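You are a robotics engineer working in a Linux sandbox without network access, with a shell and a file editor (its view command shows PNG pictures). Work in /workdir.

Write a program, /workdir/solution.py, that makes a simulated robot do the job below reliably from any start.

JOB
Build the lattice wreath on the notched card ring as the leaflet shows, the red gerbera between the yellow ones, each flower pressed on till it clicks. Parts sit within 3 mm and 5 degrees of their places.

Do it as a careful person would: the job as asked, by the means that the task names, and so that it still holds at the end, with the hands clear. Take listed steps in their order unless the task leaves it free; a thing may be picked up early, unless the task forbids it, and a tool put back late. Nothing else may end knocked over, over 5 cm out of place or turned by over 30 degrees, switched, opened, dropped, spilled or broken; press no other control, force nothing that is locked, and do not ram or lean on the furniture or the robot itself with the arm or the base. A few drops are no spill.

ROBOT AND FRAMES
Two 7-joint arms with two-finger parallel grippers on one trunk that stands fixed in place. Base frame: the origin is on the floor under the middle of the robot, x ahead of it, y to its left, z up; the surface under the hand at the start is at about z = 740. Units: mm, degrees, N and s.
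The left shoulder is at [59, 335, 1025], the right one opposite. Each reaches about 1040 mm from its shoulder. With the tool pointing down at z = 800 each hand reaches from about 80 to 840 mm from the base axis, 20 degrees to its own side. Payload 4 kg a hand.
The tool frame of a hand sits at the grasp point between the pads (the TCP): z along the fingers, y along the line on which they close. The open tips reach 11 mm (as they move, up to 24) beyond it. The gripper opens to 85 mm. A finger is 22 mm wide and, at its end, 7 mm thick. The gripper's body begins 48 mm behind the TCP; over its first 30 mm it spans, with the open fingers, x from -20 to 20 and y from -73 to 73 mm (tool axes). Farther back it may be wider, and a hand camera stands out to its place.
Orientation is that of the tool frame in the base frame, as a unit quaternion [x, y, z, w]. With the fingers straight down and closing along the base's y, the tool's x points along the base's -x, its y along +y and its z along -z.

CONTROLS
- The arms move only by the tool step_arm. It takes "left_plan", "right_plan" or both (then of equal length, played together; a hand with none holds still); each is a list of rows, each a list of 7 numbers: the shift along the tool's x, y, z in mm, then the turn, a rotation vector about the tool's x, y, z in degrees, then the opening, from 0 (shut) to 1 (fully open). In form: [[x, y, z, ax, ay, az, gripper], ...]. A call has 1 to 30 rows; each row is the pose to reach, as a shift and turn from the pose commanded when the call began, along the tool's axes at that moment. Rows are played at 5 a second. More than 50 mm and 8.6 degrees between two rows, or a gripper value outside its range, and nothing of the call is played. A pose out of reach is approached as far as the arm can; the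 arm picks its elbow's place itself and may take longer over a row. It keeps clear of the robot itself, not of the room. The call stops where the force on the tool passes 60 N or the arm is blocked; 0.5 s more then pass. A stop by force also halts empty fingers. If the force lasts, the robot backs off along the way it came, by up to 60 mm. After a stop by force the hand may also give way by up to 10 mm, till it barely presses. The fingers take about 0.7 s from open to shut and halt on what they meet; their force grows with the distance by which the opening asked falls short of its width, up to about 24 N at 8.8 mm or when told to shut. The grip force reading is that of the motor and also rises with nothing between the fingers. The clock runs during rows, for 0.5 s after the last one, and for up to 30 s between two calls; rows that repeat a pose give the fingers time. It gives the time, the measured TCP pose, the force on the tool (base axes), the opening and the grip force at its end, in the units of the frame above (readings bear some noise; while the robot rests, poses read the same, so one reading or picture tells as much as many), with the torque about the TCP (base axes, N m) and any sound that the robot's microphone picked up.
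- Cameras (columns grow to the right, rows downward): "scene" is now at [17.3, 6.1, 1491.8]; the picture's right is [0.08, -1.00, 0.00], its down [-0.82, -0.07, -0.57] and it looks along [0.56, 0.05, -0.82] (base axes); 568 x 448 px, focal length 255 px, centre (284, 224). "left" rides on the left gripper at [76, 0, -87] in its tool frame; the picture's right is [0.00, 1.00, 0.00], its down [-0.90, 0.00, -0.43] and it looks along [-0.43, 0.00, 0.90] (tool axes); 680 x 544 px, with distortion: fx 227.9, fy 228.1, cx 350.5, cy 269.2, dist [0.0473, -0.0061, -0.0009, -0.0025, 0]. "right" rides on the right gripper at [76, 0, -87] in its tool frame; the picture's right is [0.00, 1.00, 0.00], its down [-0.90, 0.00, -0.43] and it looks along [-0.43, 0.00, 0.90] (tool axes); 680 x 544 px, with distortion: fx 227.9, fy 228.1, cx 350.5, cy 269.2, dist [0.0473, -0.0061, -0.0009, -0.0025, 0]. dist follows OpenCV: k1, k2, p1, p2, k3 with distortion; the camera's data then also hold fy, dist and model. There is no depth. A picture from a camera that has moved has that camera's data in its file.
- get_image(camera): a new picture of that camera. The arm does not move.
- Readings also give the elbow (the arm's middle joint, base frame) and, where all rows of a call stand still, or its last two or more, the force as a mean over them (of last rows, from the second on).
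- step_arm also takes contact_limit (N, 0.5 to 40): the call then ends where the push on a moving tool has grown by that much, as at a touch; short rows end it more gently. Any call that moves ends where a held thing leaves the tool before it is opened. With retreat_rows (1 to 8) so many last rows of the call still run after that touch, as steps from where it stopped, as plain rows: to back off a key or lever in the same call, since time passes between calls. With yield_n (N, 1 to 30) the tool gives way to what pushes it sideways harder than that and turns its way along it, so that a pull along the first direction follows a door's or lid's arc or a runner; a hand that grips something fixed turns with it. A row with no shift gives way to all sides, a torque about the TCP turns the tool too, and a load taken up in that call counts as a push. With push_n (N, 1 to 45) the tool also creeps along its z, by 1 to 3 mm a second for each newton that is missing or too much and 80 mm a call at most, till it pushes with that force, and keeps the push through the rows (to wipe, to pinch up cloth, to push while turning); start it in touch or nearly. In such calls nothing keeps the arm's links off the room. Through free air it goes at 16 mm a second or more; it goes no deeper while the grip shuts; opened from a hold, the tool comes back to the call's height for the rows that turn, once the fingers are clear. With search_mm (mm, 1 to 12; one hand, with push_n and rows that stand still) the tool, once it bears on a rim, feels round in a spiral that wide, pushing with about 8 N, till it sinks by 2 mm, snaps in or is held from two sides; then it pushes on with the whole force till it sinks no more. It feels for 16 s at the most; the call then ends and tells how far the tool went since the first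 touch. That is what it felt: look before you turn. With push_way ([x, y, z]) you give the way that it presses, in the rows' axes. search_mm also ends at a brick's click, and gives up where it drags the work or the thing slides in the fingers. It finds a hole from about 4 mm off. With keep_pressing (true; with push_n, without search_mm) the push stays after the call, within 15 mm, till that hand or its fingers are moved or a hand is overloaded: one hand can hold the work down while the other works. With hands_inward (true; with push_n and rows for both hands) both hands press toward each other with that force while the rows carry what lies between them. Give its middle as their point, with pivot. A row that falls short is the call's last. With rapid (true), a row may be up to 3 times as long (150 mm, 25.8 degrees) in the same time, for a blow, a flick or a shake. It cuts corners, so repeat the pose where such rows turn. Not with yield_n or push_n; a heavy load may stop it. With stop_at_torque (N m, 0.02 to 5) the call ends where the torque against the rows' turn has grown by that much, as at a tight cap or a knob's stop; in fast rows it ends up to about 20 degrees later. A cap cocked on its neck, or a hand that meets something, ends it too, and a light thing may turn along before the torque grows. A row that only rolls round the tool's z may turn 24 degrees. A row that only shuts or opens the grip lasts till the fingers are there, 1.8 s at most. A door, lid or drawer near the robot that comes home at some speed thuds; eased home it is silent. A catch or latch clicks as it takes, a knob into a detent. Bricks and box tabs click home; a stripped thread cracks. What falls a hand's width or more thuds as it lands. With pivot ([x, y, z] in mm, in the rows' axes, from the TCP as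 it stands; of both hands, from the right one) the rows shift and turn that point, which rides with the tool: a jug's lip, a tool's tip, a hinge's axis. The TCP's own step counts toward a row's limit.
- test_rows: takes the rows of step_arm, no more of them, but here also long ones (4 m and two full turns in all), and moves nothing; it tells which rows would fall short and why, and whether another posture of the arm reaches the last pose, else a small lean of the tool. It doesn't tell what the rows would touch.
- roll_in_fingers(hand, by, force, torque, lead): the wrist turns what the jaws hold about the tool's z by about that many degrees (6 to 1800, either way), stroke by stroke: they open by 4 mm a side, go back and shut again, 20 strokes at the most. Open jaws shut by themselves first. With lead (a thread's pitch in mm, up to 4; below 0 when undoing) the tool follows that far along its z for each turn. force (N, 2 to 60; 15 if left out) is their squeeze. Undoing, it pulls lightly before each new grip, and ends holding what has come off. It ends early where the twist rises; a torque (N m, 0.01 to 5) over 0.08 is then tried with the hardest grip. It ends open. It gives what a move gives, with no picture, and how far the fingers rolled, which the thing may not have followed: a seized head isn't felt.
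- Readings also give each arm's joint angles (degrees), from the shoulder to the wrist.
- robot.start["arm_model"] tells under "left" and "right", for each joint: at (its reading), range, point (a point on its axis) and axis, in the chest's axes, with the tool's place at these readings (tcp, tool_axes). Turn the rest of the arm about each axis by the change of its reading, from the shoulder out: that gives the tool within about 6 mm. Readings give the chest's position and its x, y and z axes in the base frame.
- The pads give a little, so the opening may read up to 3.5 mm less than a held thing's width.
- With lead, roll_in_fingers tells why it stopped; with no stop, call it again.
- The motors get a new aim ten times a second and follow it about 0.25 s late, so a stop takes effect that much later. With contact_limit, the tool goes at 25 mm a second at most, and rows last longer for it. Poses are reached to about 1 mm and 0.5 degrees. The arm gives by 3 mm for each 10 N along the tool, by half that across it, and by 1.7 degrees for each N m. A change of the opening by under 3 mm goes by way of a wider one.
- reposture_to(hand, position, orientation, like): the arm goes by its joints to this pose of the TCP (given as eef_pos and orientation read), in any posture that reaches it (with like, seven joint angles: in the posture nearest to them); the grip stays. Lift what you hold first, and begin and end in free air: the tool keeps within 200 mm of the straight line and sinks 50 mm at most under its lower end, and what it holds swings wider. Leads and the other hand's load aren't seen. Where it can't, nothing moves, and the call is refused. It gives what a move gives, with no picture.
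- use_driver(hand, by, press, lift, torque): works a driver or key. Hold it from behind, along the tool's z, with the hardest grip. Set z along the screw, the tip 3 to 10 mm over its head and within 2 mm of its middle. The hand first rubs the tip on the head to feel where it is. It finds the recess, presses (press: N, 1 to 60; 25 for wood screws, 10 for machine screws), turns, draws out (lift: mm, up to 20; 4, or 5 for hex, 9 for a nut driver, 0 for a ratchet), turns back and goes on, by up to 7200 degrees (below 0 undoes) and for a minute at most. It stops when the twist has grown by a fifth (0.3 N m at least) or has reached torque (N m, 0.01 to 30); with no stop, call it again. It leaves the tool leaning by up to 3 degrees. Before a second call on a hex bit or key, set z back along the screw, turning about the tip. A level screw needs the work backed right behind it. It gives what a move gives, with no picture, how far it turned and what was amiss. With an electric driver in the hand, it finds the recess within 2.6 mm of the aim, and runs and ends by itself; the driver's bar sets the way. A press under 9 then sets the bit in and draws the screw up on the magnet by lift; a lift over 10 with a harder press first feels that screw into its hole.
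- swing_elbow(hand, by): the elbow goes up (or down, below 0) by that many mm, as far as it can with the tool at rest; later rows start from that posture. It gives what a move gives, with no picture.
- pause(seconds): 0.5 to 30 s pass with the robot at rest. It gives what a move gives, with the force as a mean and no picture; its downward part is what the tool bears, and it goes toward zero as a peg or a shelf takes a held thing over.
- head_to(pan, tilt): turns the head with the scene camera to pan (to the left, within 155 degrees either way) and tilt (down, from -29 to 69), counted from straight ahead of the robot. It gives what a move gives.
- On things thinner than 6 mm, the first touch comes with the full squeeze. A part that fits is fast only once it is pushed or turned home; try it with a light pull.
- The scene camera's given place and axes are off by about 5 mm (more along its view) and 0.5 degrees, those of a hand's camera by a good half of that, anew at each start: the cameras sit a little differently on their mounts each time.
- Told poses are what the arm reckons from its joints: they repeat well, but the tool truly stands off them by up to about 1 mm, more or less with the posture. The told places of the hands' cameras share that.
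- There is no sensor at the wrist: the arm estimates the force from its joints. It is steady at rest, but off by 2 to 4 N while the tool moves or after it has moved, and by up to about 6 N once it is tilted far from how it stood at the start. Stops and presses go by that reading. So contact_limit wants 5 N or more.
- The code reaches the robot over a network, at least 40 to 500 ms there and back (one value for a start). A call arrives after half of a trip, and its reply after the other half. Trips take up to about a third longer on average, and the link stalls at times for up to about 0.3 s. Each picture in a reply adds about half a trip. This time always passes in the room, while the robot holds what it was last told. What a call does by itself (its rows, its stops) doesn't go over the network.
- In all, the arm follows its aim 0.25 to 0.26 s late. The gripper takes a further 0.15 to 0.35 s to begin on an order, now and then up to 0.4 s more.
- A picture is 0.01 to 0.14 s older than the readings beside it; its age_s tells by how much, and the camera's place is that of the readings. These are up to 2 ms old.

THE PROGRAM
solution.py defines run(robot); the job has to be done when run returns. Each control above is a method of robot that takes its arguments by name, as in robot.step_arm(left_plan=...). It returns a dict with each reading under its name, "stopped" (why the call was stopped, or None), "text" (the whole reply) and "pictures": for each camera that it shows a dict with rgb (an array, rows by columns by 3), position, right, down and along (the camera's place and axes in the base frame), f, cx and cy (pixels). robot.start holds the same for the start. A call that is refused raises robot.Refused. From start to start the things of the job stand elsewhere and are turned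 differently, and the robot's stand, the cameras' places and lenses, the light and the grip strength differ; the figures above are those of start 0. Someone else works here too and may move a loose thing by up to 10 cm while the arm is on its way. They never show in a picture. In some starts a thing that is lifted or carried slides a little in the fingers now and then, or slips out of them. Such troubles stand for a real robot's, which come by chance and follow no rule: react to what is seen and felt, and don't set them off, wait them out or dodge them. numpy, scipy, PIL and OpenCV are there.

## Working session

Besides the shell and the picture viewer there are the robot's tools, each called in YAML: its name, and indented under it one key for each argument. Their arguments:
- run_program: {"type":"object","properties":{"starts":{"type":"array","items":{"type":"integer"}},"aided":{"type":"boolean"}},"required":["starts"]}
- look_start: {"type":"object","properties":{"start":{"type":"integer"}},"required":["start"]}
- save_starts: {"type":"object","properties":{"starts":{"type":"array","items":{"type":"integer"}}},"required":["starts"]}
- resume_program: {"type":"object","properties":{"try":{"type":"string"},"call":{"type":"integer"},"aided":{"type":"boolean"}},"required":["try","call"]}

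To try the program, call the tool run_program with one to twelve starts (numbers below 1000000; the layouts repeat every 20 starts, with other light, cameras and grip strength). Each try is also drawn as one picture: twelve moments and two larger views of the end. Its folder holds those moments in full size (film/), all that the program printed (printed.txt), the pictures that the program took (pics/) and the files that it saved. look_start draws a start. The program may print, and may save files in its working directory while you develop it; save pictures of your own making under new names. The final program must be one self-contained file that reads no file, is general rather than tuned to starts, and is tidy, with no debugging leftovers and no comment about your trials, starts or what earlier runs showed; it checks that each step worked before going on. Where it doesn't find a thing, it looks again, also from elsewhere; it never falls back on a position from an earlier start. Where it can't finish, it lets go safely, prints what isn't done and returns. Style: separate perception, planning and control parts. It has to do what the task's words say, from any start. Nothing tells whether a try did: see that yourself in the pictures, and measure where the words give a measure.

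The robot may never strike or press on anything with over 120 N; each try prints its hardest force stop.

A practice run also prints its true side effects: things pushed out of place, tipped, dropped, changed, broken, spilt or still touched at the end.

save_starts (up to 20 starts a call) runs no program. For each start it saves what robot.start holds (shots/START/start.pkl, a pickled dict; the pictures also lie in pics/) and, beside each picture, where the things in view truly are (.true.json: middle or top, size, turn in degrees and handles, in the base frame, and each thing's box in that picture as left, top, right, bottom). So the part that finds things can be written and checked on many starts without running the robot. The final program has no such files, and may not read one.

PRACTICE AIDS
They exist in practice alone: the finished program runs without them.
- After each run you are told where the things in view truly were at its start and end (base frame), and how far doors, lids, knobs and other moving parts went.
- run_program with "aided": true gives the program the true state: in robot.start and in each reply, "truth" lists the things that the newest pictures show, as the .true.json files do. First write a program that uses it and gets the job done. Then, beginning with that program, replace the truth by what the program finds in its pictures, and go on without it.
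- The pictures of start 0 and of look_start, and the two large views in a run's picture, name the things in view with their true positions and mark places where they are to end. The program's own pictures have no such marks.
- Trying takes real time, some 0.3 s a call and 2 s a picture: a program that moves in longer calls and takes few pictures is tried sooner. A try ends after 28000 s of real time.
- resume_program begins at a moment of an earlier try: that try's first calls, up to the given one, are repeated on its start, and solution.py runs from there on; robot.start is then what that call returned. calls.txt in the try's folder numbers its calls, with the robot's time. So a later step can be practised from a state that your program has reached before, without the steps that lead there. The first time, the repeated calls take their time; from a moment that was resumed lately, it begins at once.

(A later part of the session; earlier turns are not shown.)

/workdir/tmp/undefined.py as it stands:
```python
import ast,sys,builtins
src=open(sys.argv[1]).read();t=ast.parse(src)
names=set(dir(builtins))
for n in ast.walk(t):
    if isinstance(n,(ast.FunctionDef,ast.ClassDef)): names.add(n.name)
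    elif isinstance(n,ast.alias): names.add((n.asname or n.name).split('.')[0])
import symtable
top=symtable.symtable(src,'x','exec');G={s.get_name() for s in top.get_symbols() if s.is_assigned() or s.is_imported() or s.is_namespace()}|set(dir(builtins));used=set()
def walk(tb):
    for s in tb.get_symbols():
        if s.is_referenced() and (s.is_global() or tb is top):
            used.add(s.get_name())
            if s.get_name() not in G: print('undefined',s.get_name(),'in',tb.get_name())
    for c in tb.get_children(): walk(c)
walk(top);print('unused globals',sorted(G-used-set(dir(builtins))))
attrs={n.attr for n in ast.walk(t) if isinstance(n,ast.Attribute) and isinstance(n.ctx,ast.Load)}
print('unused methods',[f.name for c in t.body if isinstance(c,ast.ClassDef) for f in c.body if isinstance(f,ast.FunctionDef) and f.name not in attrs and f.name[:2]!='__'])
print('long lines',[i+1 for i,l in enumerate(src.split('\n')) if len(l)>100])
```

run_program:
  starts: [152,158,142,143]
  aided: true

```text
start 152: the program ran to its end; ended at 674 s after 427 calls; force stops 0; side effects: none; picture: runs/031_start152/film.png
truly, at the start (base frame, mm): notched card ring middle [537.0, 44.0, 766.0], turned -89.0 degrees; long lattice stick middle [517.0, -143.0, 757.0], turned -1.0 degrees; long lattice stick middle [516.0, -170.0, 757.0], turned -1.0 degrees; long lattice stick middle [516.0, -197.0, 757.0], turned -1.0 degrees; short lattice stick middle [513.0, -305.0, 757.0], turned -1.0 degrees; short lattice stick middle [513.0, -332.0, 757.0], turned -1.0 degrees; long lattice stick middle [515.0, -224.0, 757.0], turned -1.0 degrees; long lattice stick middle [514.0, -251.0, 757.0], turned -1.0 degrees; long lattice stick middle [514.0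, -278.0, 757.0], turned -1.0 degrees; short lattice stick middle [777.0, -225.0, 743.0], turned 49.0 degrees; short lattice stick middle [536.0, -471.0, 746.0], turned -77.0 degrees; bronze plait middle [553.0, 389.0, 747.0], turned -94.0 degrees; fern sprig middle [745.0, 171.0, 744.0], turned 91.0 degrees; fern sprig middle [728.0, 21.0, 744.0], turned -82.0 degrees; fern sprig middle [769.0, -195.0, 744.0], turned 32.0 degrees; fern sprig middle [717.0, -366.0, 744.0], turned 163.0 degrees
truly, at the end (base frame, mm): notched card ring middle [543.0, -5.0, 766.0], turned -89.0 degrees; long lattice stick middle [543.0, -3.0, 748.0], turned -89.0 degrees; long lattice stick middle [581.0, -3.0, 748.0], turned -89.0 degrees; long lattice stick middle [505.0, -4.0, 748.0], turned 91.0 degrees; short lattice stick middle [619.0, -2.0, 748.0], turned -89.0 degrees; short lattice stick middle [467.0, -5.0, 748.0], turned 91.0 degrees; long lattice stick middle [543.0, -4.0, 755.0], turned 1.0 degrees; long lattice stick middle [543.0, -42.0, 755.0], turned 1.0 degrees; long lattice stick middle [542.0, 34.0, 755.0], turned -179.0 degrees; short lattice stick middle [541.0, 71.0, 755.0], turned 1.0 degrees; short lattice stick middle [545.0, -80.0, 755.0], turned -179.0 degrees; bronze plait middle [543.0, -5.0, 767.0], turned -89.0 degrees; fern sprig middle [669.0, 25.0, 778.0], turned 93.0 degrees; fern sprig middle [413.0, 6.0, 778.0], turned -106.0 degrees; fern sprig middle [527.0, 124.0, 778.0], turned 17.0 degrees; fern sprig middle [519.0, -132.0, 778.0], turned -180.0 degrees

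start 158: the program ran to its end; ended at 629 s after 393 calls; force stops 0; side effects: none; picture: runs/031_start158/film.png
truly, at the start (base frame, mm): notched card ring middle [497.0, 0.0, 766.0], turned -90.0 degrees; long lattice stick middle [474.0, -184.0, 757.0], turned -3.0 degrees; long lattice stick middle [473.0, -211.0, 757.0], turned -3.0 degrees; long lattice stick middle [471.0, -238.0, 757.0], turned -3.0 degrees; short lattice stick middle [466.0, -346.0, 757.0], turned -3.0 degrees; short lattice stick middle [772.0, -336.0, 747.0], turned 26.0 degrees; long lattice stick middle [470.0, -265.0, 757.0], turned -3.0 degrees; long lattice stick middle [469.0, -292.0, 757.0], turned -3.0 degrees; long lattice stick middle [467.0, -319.0, 757.0], turned -3.0 degrees; short lattice stick middle [488.0, -520.0, 743.0], turned 174.0 degrees; short lattice stick middle [462.0, -427.0, 757.0], turned -3.0 degrees; bronze plait middle [479.0, 351.0, 747.0], turned -92.0 degrees; fern sprig middle [705.0, 169.0, 744.0], turned -82.0 degrees; fern sprig middle [717.0, -20.0, 744.0], turned -66.0 degrees; fern sprig middle [716.0, -191.0, 744.0], turned -177.0 degrees; fern sprig middle [775.0, -326.0, 744.0], turned 80.0 degrees
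truly, at the end (base frame, mm): notched card ring middle [491.0, 0.0, 766.0], turned -89.0 degrees; long lattice stick middle [491.0, 0.0, 748.0], turned 91.0 degrees; long lattice stick middle [528.0, 1.0, 748.0], turned 91.0 degrees; long lattice stick middle [453.0, 0.0, 748.0], turned 91.0 degrees; short lattice stick middle [567.0, 1.0, 748.0], turned 91.0 degrees; short lattice stick middle [489.0, 76.0, 755.0], turned -179.0 degrees; long lattice stick middle [490.0, 0.0, 755.0], turned 1.0 degrees; long lattice stick middle [492.0, -38.0, 755.0], turned 1.0 degrees; long lattice stick middle [490.0, 38.0, 755.0], turned 0.0 degrees; short lattice stick middle [491.0, -76.0, 755.0], turned -179.0 degrees; short lattice stick middle [415.0, 0.0, 748.0], turned 91.0 degrees; bronze plait middle [490.0, 0.0, 767.0], turned -89.0 degrees; fern sprig middle [360.0, 12.0, 778.0], turned -106.0 degrees; fern sprig middle [475.0, 129.0, 778.0], turned 17.0 degrees; fern sprig middle [465.0, -127.0, 778.0], turned 179.0 degrees; fern sprig middle [617.0, 29.0, 778.0], turned 93.0 degrees

start 142: the program ran to its end; ended at 703 s after 445 calls; force stops 0; side effects: none; picture: runs/031_start142/film.png
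truly, at the start (base frame, mm): notched card ring middle [497.0, 100.0, 766.0], turned -90.0 degrees; long lattice stick middle [479.0, -86.0, 757.0], turned 0.0 degrees; long lattice stick middle [479.0, -113.0, 757.0], turned 0.0 degrees; long lattice stick middle [478.0, -140.0, 757.0], turned 0.0 degrees; short lattice stick middle [478.0, -248.0, 757.0], turned 0.0 degrees; short lattice stick middle [478.0, -275.0, 757.0], turned 0.0 degrees; long lattice stick middle [478.0, -167.0, 757.0], turned 0.0 degrees; long lattice stick middle [478.0, -194.0, 757.0], turned 0.0 degrees; long lattice stick middle [478.0, -221.0, 757.0], turned 0.0 degrees; short lattice stick middle [442.0, -412.0, 743.0], turned -7.0 degrees; short lattice stick middle [815.0, -236.0, 747.0], turned -163.0 degrees; bronze plait middle [484.0, 438.0, 747.0], turned -89.0 degrees; fern sprig middle [689.0, 219.0, 744.0], turned 100.0 degrees; fern sprig middle [718.0, 26.0, 744.0], turned 110.0 degrees; fern sprig middle [701.0, -113.0, 744.0], turned -160.0 degrees; fern sprig middle [753.0, -256.0, 744.0], turned 175.0 degrees
truly, at the end (base frame, mm): notched card ring middle [504.0, 101.0, 766.0], turned -89.0 degrees; long lattice stick middle [504.0, 101.0, 748.0], turned -89.0 degrees; long lattice stick middle [542.0, 102.0, 748.0], turned -89.0 degrees; long lattice stick middle [466.0, 100.0, 748.0], turned 91.0 degrees; short lattice stick middle [580.0, 103.0, 748.0], turned -89.0 degrees; short lattice stick middle [428.0, 99.0, 748.0], turned 92.0 degrees; long lattice stick middle [504.0, 101.0, 755.0], turned 1.0 degrees; long lattice stick middle [505.0, 63.0, 755.0], turned 1.0 degrees; long lattice stick middle [504.0, 139.0, 755.0], turned -179.0 degrees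; short lattice stick middle [507.0, 25.0, 755.0], turned 2.0 degrees; short lattice stick middle [503.0, 177.0, 755.0], turned -179.0 degrees; bronze plait middle [503.0, 100.0, 767.0], turned -89.0 degrees; fern sprig middle [629.0, 130.0, 778.0], turned 94.0 degrees; fern sprig middle [488.0, 229.0, 778.0], turned 17.0 degrees; fern sprig middle [375.0, 110.0, 778.0], turned -105.0 degrees; fern sprig middle [480.0, -27.0, 778.0], turned -179.0 degrees

start 143: the program ran to its end; ended at 702 s after 444 calls; force stops 0; side effects: none; picture: runs/031_start143/film.png
truly, at the start (base frame, mm): notched card ring middle [486.0, -2.0, 766.0], turned -89.0 degrees; long lattice stick middle [466.0, -184.0, 757.0], turned 1.0 degrees; long lattice stick middle [467.0, -211.0, 757.0], turned 1.0 degrees; long lattice stick middle [467.0, -238.0, 757.0], turned 1.0 degrees; short lattice stick middle [470.0, -346.0, 757.0], turned 1.0 degrees; short lattice stick middle [529.0, -511.0, 743.0], turned 9.0 degrees; long lattice stick middle [468.0, -265.0, 757.0], turned 1.0 degrees; long lattice stick middle [468.0, -292.0, 757.0], turned 1.0 degrees; long lattice stick middle [469.0, -319.0, 757.0], turned 1.0 degrees; short lattice stick middle [706.0, -378.0, 743.0], turned -90.0 degrees; short lattice stick middle [471.0, -427.0, 757.0], turned 1.0 degrees; bronze plait middle [487.0, 344.0, 747.0], turned -87.0 degrees; fern sprig middle [704.0, 137.0, 744.0], turned -86.0 degrees; fern sprig middle [700.0, -19.0, 744.0], turned -94.0 degrees; fern sprig middle [708.0, -159.0, 744.0], turned -120.0 degrees; fern sprig middle [741.0, -339.0, 748.0], turned 32.0 degrees
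truly, at the end (base frame, mm): notched card ring middle [488.0, -4.0, 766.0], turned -89.0 degrees; long lattice stick middle [489.0, -4.0, 748.0], turned 91.0 degrees; long lattice stick middle [526.0, -4.0, 748.0], turned 91.0 degrees; long lattice stick middle [450.0, -5.0, 748.0], turned 91.0 degrees; short lattice stick middle [564.0, -3.0, 748.0], turned 91.0 degrees; short lattice stick middle [490.0, -80.0, 755.0], turned 1.0 degrees; long lattice stick middle [488.0, -4.0, 755.0], turned 1.0 degrees; long lattice stick middle [489.0, -42.0, 755.0], turned 1.0 degrees; long lattice stick middle [488.0, 34.0, 755.0], turned 1.0 degrees; short lattice stick middle [487.0, 72.0, 755.0], turned -179.0 degrees; short lattice stick middle [412.0, -5.0, 748.0], turned 91.0 degrees; bronze plait middle [489.0, -3.0, 767.0], turned -89.0 degrees; fern sprig middle [360.0, 8.0, 778.0], turned -104.0 degrees; fern sprig middle [463.0, -131.0, 778.0], turned 179.0 degrees; fern sprig middle [474.0, 124.0, 778.0], turned 17.0 degrees; fern sprig middle [614.0, 25.0, 778.0], turned 93.0 degrees
```

```bash
cd /workdir/tmp && OMP_NUM_THREADS=1 python3 chk.py 031 | cut -c1-520; for d in ../runs/031_start*; do echo $d; grep -A1 "grasp cost" $d/printed.txt | grep -B1 picked | paste - - - | sed -E 's/\.[0-9]*//g; s/ +/ /g' | grep -vE "lean \[ ?-?[0-2] -?[0-2] " | sed -E 's/ in hand.*//; s/tips//' | cut -c1-110; done
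```

```text
142 built stick 1.7/1 plait 1.4/0 fern 2.2/2 snaps 5 nudges 2 | a fern: it slipped out of the fingers
143 built stick 1.1/0 plait 1.4/0 fern 2.0/1 snaps 5 nudges 1 | a fern: the fingers closed to 0 mm, not 16
152 built stick 2.1/0 plait 0.0/0 fern 1.3/1 snaps 5 nudges 0 | a short stick: the fingers closed to 0 mm,; a short stick: it doesn't lie in its notch
158 built stick 1.4/1 plait 1.0/0 fern 1.8/1 snaps 5 nudges 0 | 
../runs/031_start142
 #193 grasp cost 112 hold 0  [ 835 -231 743] lean [ 6 -21 0 ] yaw -163 	 #197 picked short
 #256 grasp cost 121 hold 60  [745 -97 742] lean [ 4 -11 0 ] yaw -159 	 #261 picked fern
 #280 grasp cost 146 hold 60  [ 800 -261 742] lean [ -1 -14 0 ] yaw 174 	 #285 picked fern
 #332 grasp cost 130 hold 0  [737 -21 745] lean [-32 -11 0 ] yaw 290 MAKESHIFT	 #336 picked fern
 #344 grasp cost 115 hold 0  [735 92 743] lean [-3 -9 0 ] yaw 277 	 #349 picked fern
../runs/031_start143
 #311 grasp cost 103 hold 0  [703 27 743 ] lean [-4 -9 0 ] yaw 86 	 #316 picked fern
 #371 grasp cost 128 hold 0  [550 374 745 ] lean [ 0 -8 0] yaw 315 	 #376 picked red
../runs/031_start152
 #205 grasp cost 71 hold 20  [ 740 -266 741] lean [ 4 -3 0 ] yaw 49 	 #209 picked short
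 #268 grasp cost 25 hold 0  [ 728 -219 741 ] lean [ 2 -3 0 ] yaw 213 	 #273 picked fern
 #286 grasp cost 110 hold 0  [721 66 743] lean [-20 -3 0 ] yaw 98 	 #291 picked fern
 #304 grasp cost 108 hold 0  [745 123 743] lean [-2 -9 0 ] yaw 271 	 #309 picked fern
 #323 grasp cost 104 hold 60  [ 760 -379 741] lean [-2 -7 0 ] yaw 162 	 #328 picked fern
 #341 grasp cost 94 hold 0  [771 309 745 ] lean [ 9 -9 0 ] yaw 45 	 #346 picked yellow
 #358 grasp cost 236 hold 0  [612 397 748] lean [ 0 -16 0] yaw 315 	 #363 picked red
 #373 grasp cost 118 hold 0  [568 316 745 ] lean [ 0 -8 0] yaw 225 	 #378 picked yellow
../runs/031_start158
 #254 grasp cost 126 hold 60  [ 761 -188 741] lean [ 0 -9 0 ] yaw -177 	 #259 picked fern
 #271 grasp cost 85 hold 0  [ 765 -371 742] lean [-0 -7 0 ] yaw 260 	 #276 picked fern
 #291 grasp cost 97 hold 0  [697 22 742] lean [-10 -4 0 ] yaw 114 	 #296 picked fern
 #324 grasp cost 126 hold 0  [558 333 745 ] lean [ 0 -8 0] yaw 225 	 #329 picked red
```

```bash
cd /workdir; cat build.sh; ls; ./build.sh; python3 tmp/undefined.py tmp/sol.py; wc -l solution.py; cp -r src src_031
```

```text
#!/bin/bash
cd /workdir; cat src/[a-z]_*.py > tmp/sol.py; cp tmp/sol.py solution.py
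if [ "$1" = dev ]; then echo "$2" >> solution.py; cat src/dev.py >> solution.py; fi
python3 -c "import solution"
build.sh
ed.py
f.sh
pics
pr.sh
runs
shots
sl.py
sm.sh
solution.py
src
src_010
src_011
src_013
src_014
src_015
src_020
src_026
start0
tmp
tr.sh
x.sh
y.sh
unused globals ['Slot', 'run']
unused methods []
long lines []
2621 solution.py
```

```bash
cd /workdir; sed -n 1,520p solution.py
```

```text
"""Builds the lattice wreath: two layers of sticks, the plait, four ferns, five flowers.

The file has five parts: the model of the kit and the robot, perception, planning,
control, and the job that ties them together. Units are mm, degrees and newtons.
"""
from dataclasses import dataclass, replace
from functools import cached_property
from itertools import chain, product

import cv2
import numpy as np
from scipy import ndimage
from scipy.optimize import least_squares, minimize
from scipy.spatial.transform import Rotation

# ======================================================================================
# Model: the kit, the robot and a little geometry
# ======================================================================================

TABLE = 740.0                       # each arm's heights are shifted so that this holds

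RING_OUTER, RING_INNER, RING_HEIGHT = 144.0, 116.0, 20.0
NOTCH_PITCH, NOTCH_WIDTH, NOTCH_PLAY = 38.0, 8.3, 1.5
STICK_LENGTH = {"short": 226.0, "long": 264.0}
STICK_RADIUS = 3.5
LAYER_HEIGHT = (8.5, 15.5)          # of the sticks' axes, in the deep and shallow notches

PEG_CIRCLE, PEG_HEIGHT = 130.0, 53.0
PEG_ANGLES = (-8.5, -45.0, -81.5, 116.5, 153.5)
PLAIT_WIDTH, PLAIT_HEIGHT, EYELET_HEIGHT = 33.0, 14.0, 15.0
COLLAR_RADIUS, HOLE_RADIUS, COLLAR_HEIGHT = 8.0, 3.4, 9.0
LEAF_STATIONS = (8, 15, 25, 35, 45, 55, 65, 75, 85, 95, 101)    # from the collar's middle
LEAF_HALF_WIDTHS = (1.5, 7, 13, 16, 17, 16.5, 14, 10, 6, 2, 0)
LEAF_WIDTH, LEAF_HEIGHT = 36.0, 3.0
LEAF_MIDDLE = np.array([46.0, 0.0, 2.0])
FLOWER_RADIUS = {"yellow": 27.5, "red": 27.5, "white": 22.0}
HUB_RADIUS, HUB_HEIGHT, PETAL_HEIGHT, FLOWER_HEIGHT = 9.0, 11.0, 19.2, 24.0
FLOWER_SEAT = 43.0
LEAFLET_WIDTH, LEAFLET_HEIGHT, LEAFLET_LEAN = 420.0, 250.0, 35.0

# What the leaflet shows, by peg: the fern's turn from the outward direction, the flower.
FERN_TURNS = {0: 100.3, 2: -100.3, 3: -100.3, 4: 100.3}
FLOWER_COLOURS = {0: "yellow", 1: "red", 2: "yellow", 3: "white", 4: "white"}

SIDE = {"left": 1.0, "right": -1.0}
SHOULDER = np.array([59.0, 335.0, 1025.0])
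UPPER_ARM, FOREARM = 421.0, 314.5
ARM_FOLDED = 285.0                  # how near to the shoulder the wrist gets
ARM_SPAN = 722.0                    # and how far from it
WRIST_TO_TCP, FULL_OPENING = 310.0, 85.0
TOOL_DOWN = np.diag([-1.0, 1.0, -1.0])
CAMERA_PLACE = np.array([76.2, 0.0, -86.8])
CAMERA_AXES = np.array([[0, 1, 0], [-0.90278, 0, -0.4301], [-0.4301, 0, 0.90278]]).T
UP = np.array([0.0, 0.0, 1.0])


def unit(vector):
    return vector / (np.linalg.norm(vector, axis=-1, keepdims=True) + 1e-12)


def heading(angle):
    """The level unit vector(s) at this angle from the x axis."""
    angle = np.radians(angle)
    return np.stack([np.cos(angle), np.sin(angle), np.zeros_like(angle)], axis=-1)


def angle_of(vector):
    return float(np.degrees(np.arctan2(vector[1], vector[0])))


def wrap(angle, period=360.0):
    return (angle + period / 2) % period - period / 2


def turn(vector):
    return Rotation.from_rotvec(np.array(vector, float), degrees=True).as_matrix()


def turn_vector(matrix):
    return Rotation.from_matrix(matrix).as_rotvec(degrees=True)


def swing(a, b):
    """The shortest turn, as a vector, that takes the direction a to b."""
    axis = np.cross(a, b)
    return unit(axis) * np.degrees(np.arctan2(np.linalg.norm(axis), a @ b))


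def at_height(point, height):
    """The point above or below this one that lies so high over the table."""
    return np.array([point[0], point[1], TABLE + height])


def level_distance(a, b):
    return np.linalg.norm((np.asarray(a) - b)[..., :2], axis=-1)


def segment_distance(points, a, b):
    """Distance of points from the segment a-b, seen from above."""
    span, offset = (b - a)[:2], (points - a)[..., :2]
    share = np.clip(offset @ span / (span @ span + 1e-9), 0, 1)
    return np.linalg.norm(offset - share[..., None] * span, axis=-1)


def tip_reach(opening):
    """How far the finger tips stand beyond the TCP at this opening."""
    return np.sqrt(57.15 ** 2 - (opening / 2 - 5.5) ** 2) - 32.9


@dataclass
class Frame:
    """A rigid placement: its origin and its axes, as columns."""
    origin: np.ndarray
    axes: np.ndarray

    @staticmethod
    def level(origin, yaw):
        return Frame(np.array(origin, float), turn(UP * yaw))

    def __call__(self, points):
        return np.asarray(points, float) @ self.axes.T + self.origin

    def __matmul__(self, other):
        return Frame(self(other.origin), self.axes @ other.axes)

    def inverse(self):
        return Frame(-self.origin @ self.axes, self.axes.T)

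    def moved(self, shift, rotation=(0, 0, 0)):
        """Shifted, and turned about its own origin, along the outer axes."""
        return Frame(self.origin + shift, turn(rotation) @ self.axes)

    def turned_about(self, pivot, rotation):
        return Frame(pivot + turn(rotation) @ (self.origin - pivot), turn(rotation) @ self.axes)

    @property
    def yaw(self):
        return angle_of(self.axes[:, 0])

    @property
    def tilt(self):
        return float(np.degrees(np.arccos(np.clip(self.axes[2, 2], -1, 1))))


@dataclass(eq=False)
class Part:
    """A piece of the kit and where it is.

    A stick's frame is at its middle, x along it. A fern's is under its collar, x towards
    the leaf's tip. A flower's is under its hub, and the plait's under its middle.
    """
    kind: str                       # short, long, stick (either), fern, plait, or a colour
    frame: Frame
    length: float = 0.0             # of a stick, as far as it was seen
    doubtful: bool = False          # it may be something else, or not lie quite like this

    @property
    def place(self):
        return self.frame.origin

    @property
    def family(self):
        return family_of(self.kind)

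    @property
    def ends(self):
        if self.kind == "fern":
            return self.frame([[0, 0, 0], [LEAF_STATIONS[-1], 0, 0]])
        return self.frame([[-self.length / 2, 0, 0], [self.length / 2, 0, 0]])

    @property
    def middle(self):
        return self.ends.mean(axis=0)

    @property
    def outline(self):
        """Points on the edges of a stick, fern or flower."""
        circle = heading(np.arange(0, 360, 15.0))
        if self.family == "stick":
            return np.linspace(*self.ends, 60) + UP * STICK_RADIUS
        if self.family == "flower":
            rim = circle * FLOWER_RADIUS[self.kind]
            points = [circle * HUB_RADIUS, rim + UP * HUB_HEIGHT, rim + UP * FLOWER_HEIGHT]
        else:
            collar = circle * COLLAR_RADIUS
            edge = np.c_[LEAF_STATIONS, LEAF_HALF_WIDTHS, np.full(len(LEAF_STATIONS), LEAF_HEIGHT)]
            points = [collar, collar + UP * COLLAR_HEIGHT, edge, edge * [1, -1, 1]]
        return self.frame(np.vstack(points))

    def is_at(self, other):
        """Whether the two are sightings of the same thing."""
        if self.family != other.family:
            return False
        if self.family != "stick":
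            return level_distance(self.middle, other.middle) < 28
        apart = min(segment_distance(self.place, *other.ends),
                    segment_distance(other.place, *self.ends))
        return apart < 12 and abs(wrap(self.frame.yaw - other.frame.yaw, 180)) < 8


def family_of(kind):
    return "stick" if kind in STICK_LENGTH else "flower" if kind in FLOWER_RADIUS else kind


@dataclass(frozen=True)
class Slot:
    """A pair of notches. Layer 0 runs along the ring's y, layer 1 along its x."""
    layer: int
    index: int

    @property
    def kind(self):
        return "short" if abs(self.index) == 2 else "long"

    @property
    def frame(self):
        yaw = 90.0 * (1 - self.layer)
        across = heading(yaw + 90) * NOTCH_PITCH * self.index
        return Frame.level(across + UP * LAYER_HEIGHT[self.layer], yaw)

    @property
    def free_span(self):
        """Half of the length over which the stick is clear of the ring."""
        return float(np.sqrt(RING_INNER ** 2 - (NOTCH_PITCH * self.index) ** 2))


SLOTS = [Slot(layer, index) for layer in (0, 1) for index in (0, -1, 1, -2, 2)]
PEGS = heading(np.array(PEG_ANGLES)) * PEG_CIRCLE


def fern_seat(peg):
    return Frame.level(PEGS[peg] + UP * (RING_HEIGHT + PLAIT_HEIGHT),
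                       PEG_ANGLES[peg] + FERN_TURNS[peg])


def flower_seat(peg):
    """Turned so that the hand's camera is over the lattice."""
    return Frame.level(PEGS[peg] + UP * FLOWER_SEAT, PEG_ANGLES[peg] + 180)


def stick_between(a, b, whole):
    along = unit(b - a)
    across = unit(np.cross(UP, along))
    length = float(np.linalg.norm(b - a))
    kind = next((name for name, full in STICK_LENGTH.items()
                 if abs(full - length) < 13 and (whole or name == "long")), "stick")
    axes = np.column_stack([along, across, np.cross(along, across)])
    return Part(kind, Frame((a + b) / 2, axes), length)


# ======================================================================================
# Perception: pictures
# ======================================================================================

def blur(image, sigma):
    return cv2.GaussianBlur(np.asarray(image, np.float32), (0, 0), sigma)


def ramp(values, low, high):
    return np.clip((values - low) / (high - low), 0, 1).astype(np.float32)


def correlate(image, kernel):
    return cv2.filter2D(np.asarray(image, np.float32), -1, kernel.astype(np.float32),
                        borderType=cv2.BORDER_CONSTANT)


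def band(inner, outer, scale, extent=None):
    """A kernel that averages over the distances from inner to outer."""
    half = int(np.ceil((extent or outer) * scale)) + 1
    radius = np.hypot(*np.mgrid[-half:half + 1, -half:half + 1])
    kernel = np.clip(outer * scale - radius + 0.5, 0, 1)
    if inner > 0:
        kernel = kernel * np.clip(radius - inner * scale + 0.5, 0, 1)
    return kernel / kernel.sum()


def row_peaks(scores):
    """For each row: where it is highest, to a fraction of a step, and how high."""
    index = scores[:, 1:-1].argmax(axis=1) + 1
    before, top, after = (scores[np.arange(len(scores)), index + k] for k in (-1, 0, 1))
    fraction = np.clip((before - after) / (2 * (before - 2 * top + after) - 1e-9), -1, 1)
    return index + fraction, np.where(top >= np.maximum(before, after), top, 0.0)


def descend(cost, starts, stride, precision):
    """Minimises a rough cost from each of these starts; the best result has x and fun."""
    corners = stride * np.vstack([np.zeros(len(starts[0])), np.eye(len(starts[0]))])
    results = [minimize(cost, start, method="Nelder-Mead",
                        options=dict(initial_simplex=start + corners, xatol=precision, fatol=0.01))
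               for start in starts]
    return min(results, key=lambda result: result.fun)


class Grid:
    """Evenly spaced points on a frame's x-y plane: rows along x, columns along y."""

    def __init__(self, frame, half_x, half_y, scale):
        self.frame, self.scale = frame, scale
        self.x, self.y = (np.arange(-int(half * scale), int(half * scale) + 1) / scale
                          for half in (half_x, half_y))
        self.points = (frame.origin + self.x[:, None, None] * frame.axes[:, 0]
                       + self.y[None, :, None] * frame.axes[:, 1])

    def within(self, reach):
        """The cells that are no farther from the middle than this, along x and along y."""
        return np.hypot(self.x[:, None] / (reach[0] + 1), self.y / (reach[1] + 1)) < 1

    def peak(self, score):
        """The point with the highest score, and that score."""
        inner = score[1:-1, 1:-1]
        i, j = np.unravel_index(inner.argmax(), inner.shape)
        (di, dj), _ = row_peaks(np.array([score[i:i + 3, j + 1], score[i + 1, j:j + 3]]))
        point = self.frame([self.x[i] + di / self.scale, self.y[j] + dj / self.scale, 0])
        return point, float(inner[i, j])

    def peaks(self, score, least, apart):
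        """The cells with the locally highest scores, best first."""
        size = 2 * int(apart * self.scale) + 1
        tops = (score >= ndimage.maximum_filter(score, size)) & (score > least)
        return sorted(map(tuple, np.argwhere(tops)), key=lambda cell: -score[cell])


class View:
    """A picture with its camera. Colours are taken relative to the table's green."""

    def __init__(self, picture, mount=np.zeros(6), height_error=0.0, opening=None):
        self.rgb = np.asarray(picture["rgb"])
        self.focal = np.array([picture["f"], picture.get("fy", picture["f"])], float)
        self.middle = np.array([picture["cx"], picture["cy"]], float) - 0.5
        self.distortion = np.array(picture.get("dist", np.zeros(5)), float)
        self.opening = opening
        axes = np.column_stack([picture["right"], picture["down"], picture["along"]])
        self.told = Frame(picture["position"] - UP * height_error, turn(turn_vector(axes)))
        self.tool = self.told @ Frame(CAMERA_PLACE, CAMERA_AXES).inverse()
        self.camera = self.mounted(mount)

    def mounted(self, mount):
        """The camera's frame if it is so far off its nominal seat."""
        return self.told @ Frame(mount[:3], turn(mount[3:]))

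    def project(self, points, camera=None):
        camera = camera or self.camera
        local = (points - camera.origin) @ camera.axes
        depth = np.maximum(local[..., 2], 1e-3)
        x, y = np.clip(local[..., 0] / depth, -2, 2), np.clip(local[..., 1] / depth, -2, 2)
        k1, k2, p1, p2, k3 = self.distortion
        r2 = x * x + y * y
        gain = 1 + r2 * (k1 + r2 * (k2 + r2 * k3))
        bent = [x * gain + 2 * p1 * x * y + p2 * (r2 + 2 * x * x),
                y * gain + 2 * p2 * x * y + p1 * (r2 + 2 * y * y)]
        return np.stack(bent, axis=-1) * self.focal + self.middle

    @staticmethod
    def read(image, pixels):
        return cv2.remap(image, pixels.astype(np.float32), None, cv2.INTER_LINEAR)

    def sample(self, points, *images):
        """The images' values at a two-dimensional array of points in space."""
        pixels = self.project(points)
        values = [self.read(image, pixels) for image in images]
        return values if len(values) > 1 else values[0]

    def footprint(self, height, scale):
        """A level grid over what the picture shows well enough."""
        drop = self.camera.origin[2] - TABLE
        ahead = self.camera.origin + self.camera.axes[:, 2] * drop
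        half = min(1.5 * drop, 750.0)
        return Grid(Frame.level(at_height(ahead, height), 0), half, half, scale)

    @cached_property
    def clear(self):
        """One where the picture shows the room, zero on the gripper and the border."""
        mask = np.zeros(self.rgb.shape[:2], np.float32)
        mask[2:-2, 2:-2] = 1
        if self.opening is None:
            return mask
        half, tip = self.opening / 2, tip_reach(self.opening)
        boxes = [(12.5, half - 0.5, half + 9, tip - 40, tip + 1),
                 (11, half + 5, half + 17, tip - 45, tip - 3),
                 (17, half - 0.5, half + 30, tip - 52, tip - 36),
                 (22, half * 0.6 - 1, half + 38, tip - 75, tip - 46),
                 (25, 0, 110, -90, -46)]
        for side in (-1, 1):
            for x, y0, y1, z0, z1 in boxes:
                corners = [[a, side * b, c] for a in (-x, x) for b in (y0, y1) for c in (z0, z1)]
                pixels = self.project(self.tool(corners)).round().astype(np.int32)
                cv2.fillConvexPoly(mask, cv2.convexHull(pixels), 0)
        return mask

    @cached_property
    def smooth(self):
        return blur(self.rgb, 0.6)

    @cached_property
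    def table_colour(self):
        some = self.smooth[::3, ::3][self.clear[::3, ::3] > 0]
        red, green, blue = np.log(some + 8).T
        table = ((green > red + 0.015) & (green > blue + 0.05) & (green < blue + 0.36)
                 & (green > 4.2) & (green < 5.55))
        return np.median(some[table] if table.sum() > 50 else some, axis=0)

    @cached_property
    def relative(self):
        """The logarithm of each colour channel over that of the table."""
        return np.log((self.smooth + 8) / (self.table_colour + 8))

    @cached_property
    def warm(self):
        """Red over green: high on card, wood, brass and petals."""
        return (self.relative[..., 0] - self.relative[..., 1]) * self.clear

    @cached_property
    def rich(self):
        """Green over blue: high on what is yellow or leaf green, below zero on white."""
        return (self.relative[..., 1] - self.relative[..., 2]) * self.clear

    @cached_property
    def bright(self):
        return self.smooth[..., 0] * 0.7 + self.smooth[..., 1] * 0.3

    @cached_property
    def straw(self):
        """About zero on the table and one on a stick, on its lit side as on its shaded one."""
        weights = np.array([2, 0, -1], np.float32)
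        table = self.table_colour @ weights
        return (self.smooth @ weights - table) / np.clip(350 - table, 90, 1.6 * table) * self.clear

    @cached_property
    def leafy(self):
        """Near one on the ferns."""
        red, green = self.smooth[..., 0], self.smooth[..., 1]
        return (ramp(self.rich - 1.2 * self.warm, 0.06, 0.18) * ramp(green - red, 4, 12)
                * ramp(self.warm - 0.2 * np.minimum(self.rich, 0.3), 0.07, 0.02))

    @cached_property
    def woven(self):
        """Near one on the plait, which is brown and has a grain in all directions."""
        down, right = np.gradient(self.relative[..., 0])
        xx, yy, xy = (blur(a * b, 1.2) for a, b in ((down, down), (right, right), (down, right)))
        grain = np.sqrt(np.maximum((xx + yy) / 2 - np.hypot((xx - yy) / 2, xy), 0))
        return blur(ramp(grain, 0.015, 0.05) * ramp(self.warm, 0.1, 0.2)
                    * ramp(self.rich - self.warm, 0.08, -0.02), 1.5)

    @cached_property
    def bare(self):
        """Near one on the bare table."""
        return ramp(np.hypot(1.3 * self.warm, self.rich), 0.17, 0.11) * self.clear


def triangulate(views, points):
    """The point nearest to the sight lines through these points, and their miss."""
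    across = [np.eye(3) - np.outer(ray, ray)
              for ray in (unit(p - view.camera.origin) for view, p in zip(views, points))]
    point = np.linalg.solve(sum(across), sum(m @ p for m, p in zip(across, points)))
    return point, max(np.linalg.norm(m @ (point - p)) for m, p in zip(across, points))


def resting_point(view, point, height):
    """A triangulated point, put at this height if it is about there: it then lies flat."""
    return seen_at(view, point, height) if point[2] < TABLE + height + 4 else point


def seen_at(view, point, height):
    """Where the sight line through a point is so high over the table."""
    eye = view.camera.origin
    return eye + (point - eye) * (TABLE + height - eye[2]) / (point[2] - eye[2])


# ======================================================================================
# Perception: the leaflet, the ring, the lattice in it, and the hand cameras' seats
# ======================================================================================

@dataclass
class Edges:
    """Model points, each with a line in the picture on which it was found."""
    points: np.ndarray
    pixels: np.ndarray
    normals: np.ndarray
    glare: np.ndarray               # one where a bright face may look too large
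    expected: int

    def __add__(self, other):
        arrays = ("points", "pixels", "normals", "glare")
        return Edges(*(np.concatenate([getattr(self, a), getattr(other, a)]) for a in arrays),
                     self.expected + other.expected)

    def those(self, chosen):
        return Edges(self.points[chosen], self.pixels[chosen], self.normals[chosen],
                     self.glare[chosen], self.expected)

    def misses(self, view, frame, spread, camera=None):
        offsets = view.project(frame(self.points), camera) - self.pixels
        return (offsets * self.normals).sum(axis=1) + spread * self.glare


def find_hoops(view):
    """The middles of the ring-sized hoops in view, the clearest first."""
    grid = view.footprint(RING_HEIGHT - 4, 0.33)
    warm, bare, clear = view.sample(grid.points, view.warm, view.bare, view.clear)
    solid = ramp(warm, 0.04, 0.11)

    def share(image, inner, outer):
        kernel = band(inner, outer, grid.scale)
        return correlate(image, kernel) / np.maximum(correlate(clear, kernel), 0.4)

    score = (share(solid, RING_INNER + 3, RING_OUTER - 3) - 1
             + 0.5 * share(bare, 75, RING_INNER - 8)
             + 0.5 * share(bare, RING_OUTER + 5, RING_OUTER + 20))
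    return [at_height(grid.points[cell], 0) for cell in grid.peaks(score, 0.42, 100)]


def spot_ring(view):
    """About where the bare ring is, or None. Unlike the plait, it is smooth."""
    circles = heading(np.arange(0, 360.0)) * np.arange(123, 138.0, 2)[:, None, None]
    for middle in find_hoops(view):
        bright, seen = view.sample(at_height(middle, RING_HEIGHT - 4) + circles,
                                   view.bright, view.clear)
        grain = np.abs(np.log((bright + 8) / (np.roll(bright, 2, axis=1) + 8)))
        if np.percentile(grain[seen > 0.5], 40) < 0.028:
```

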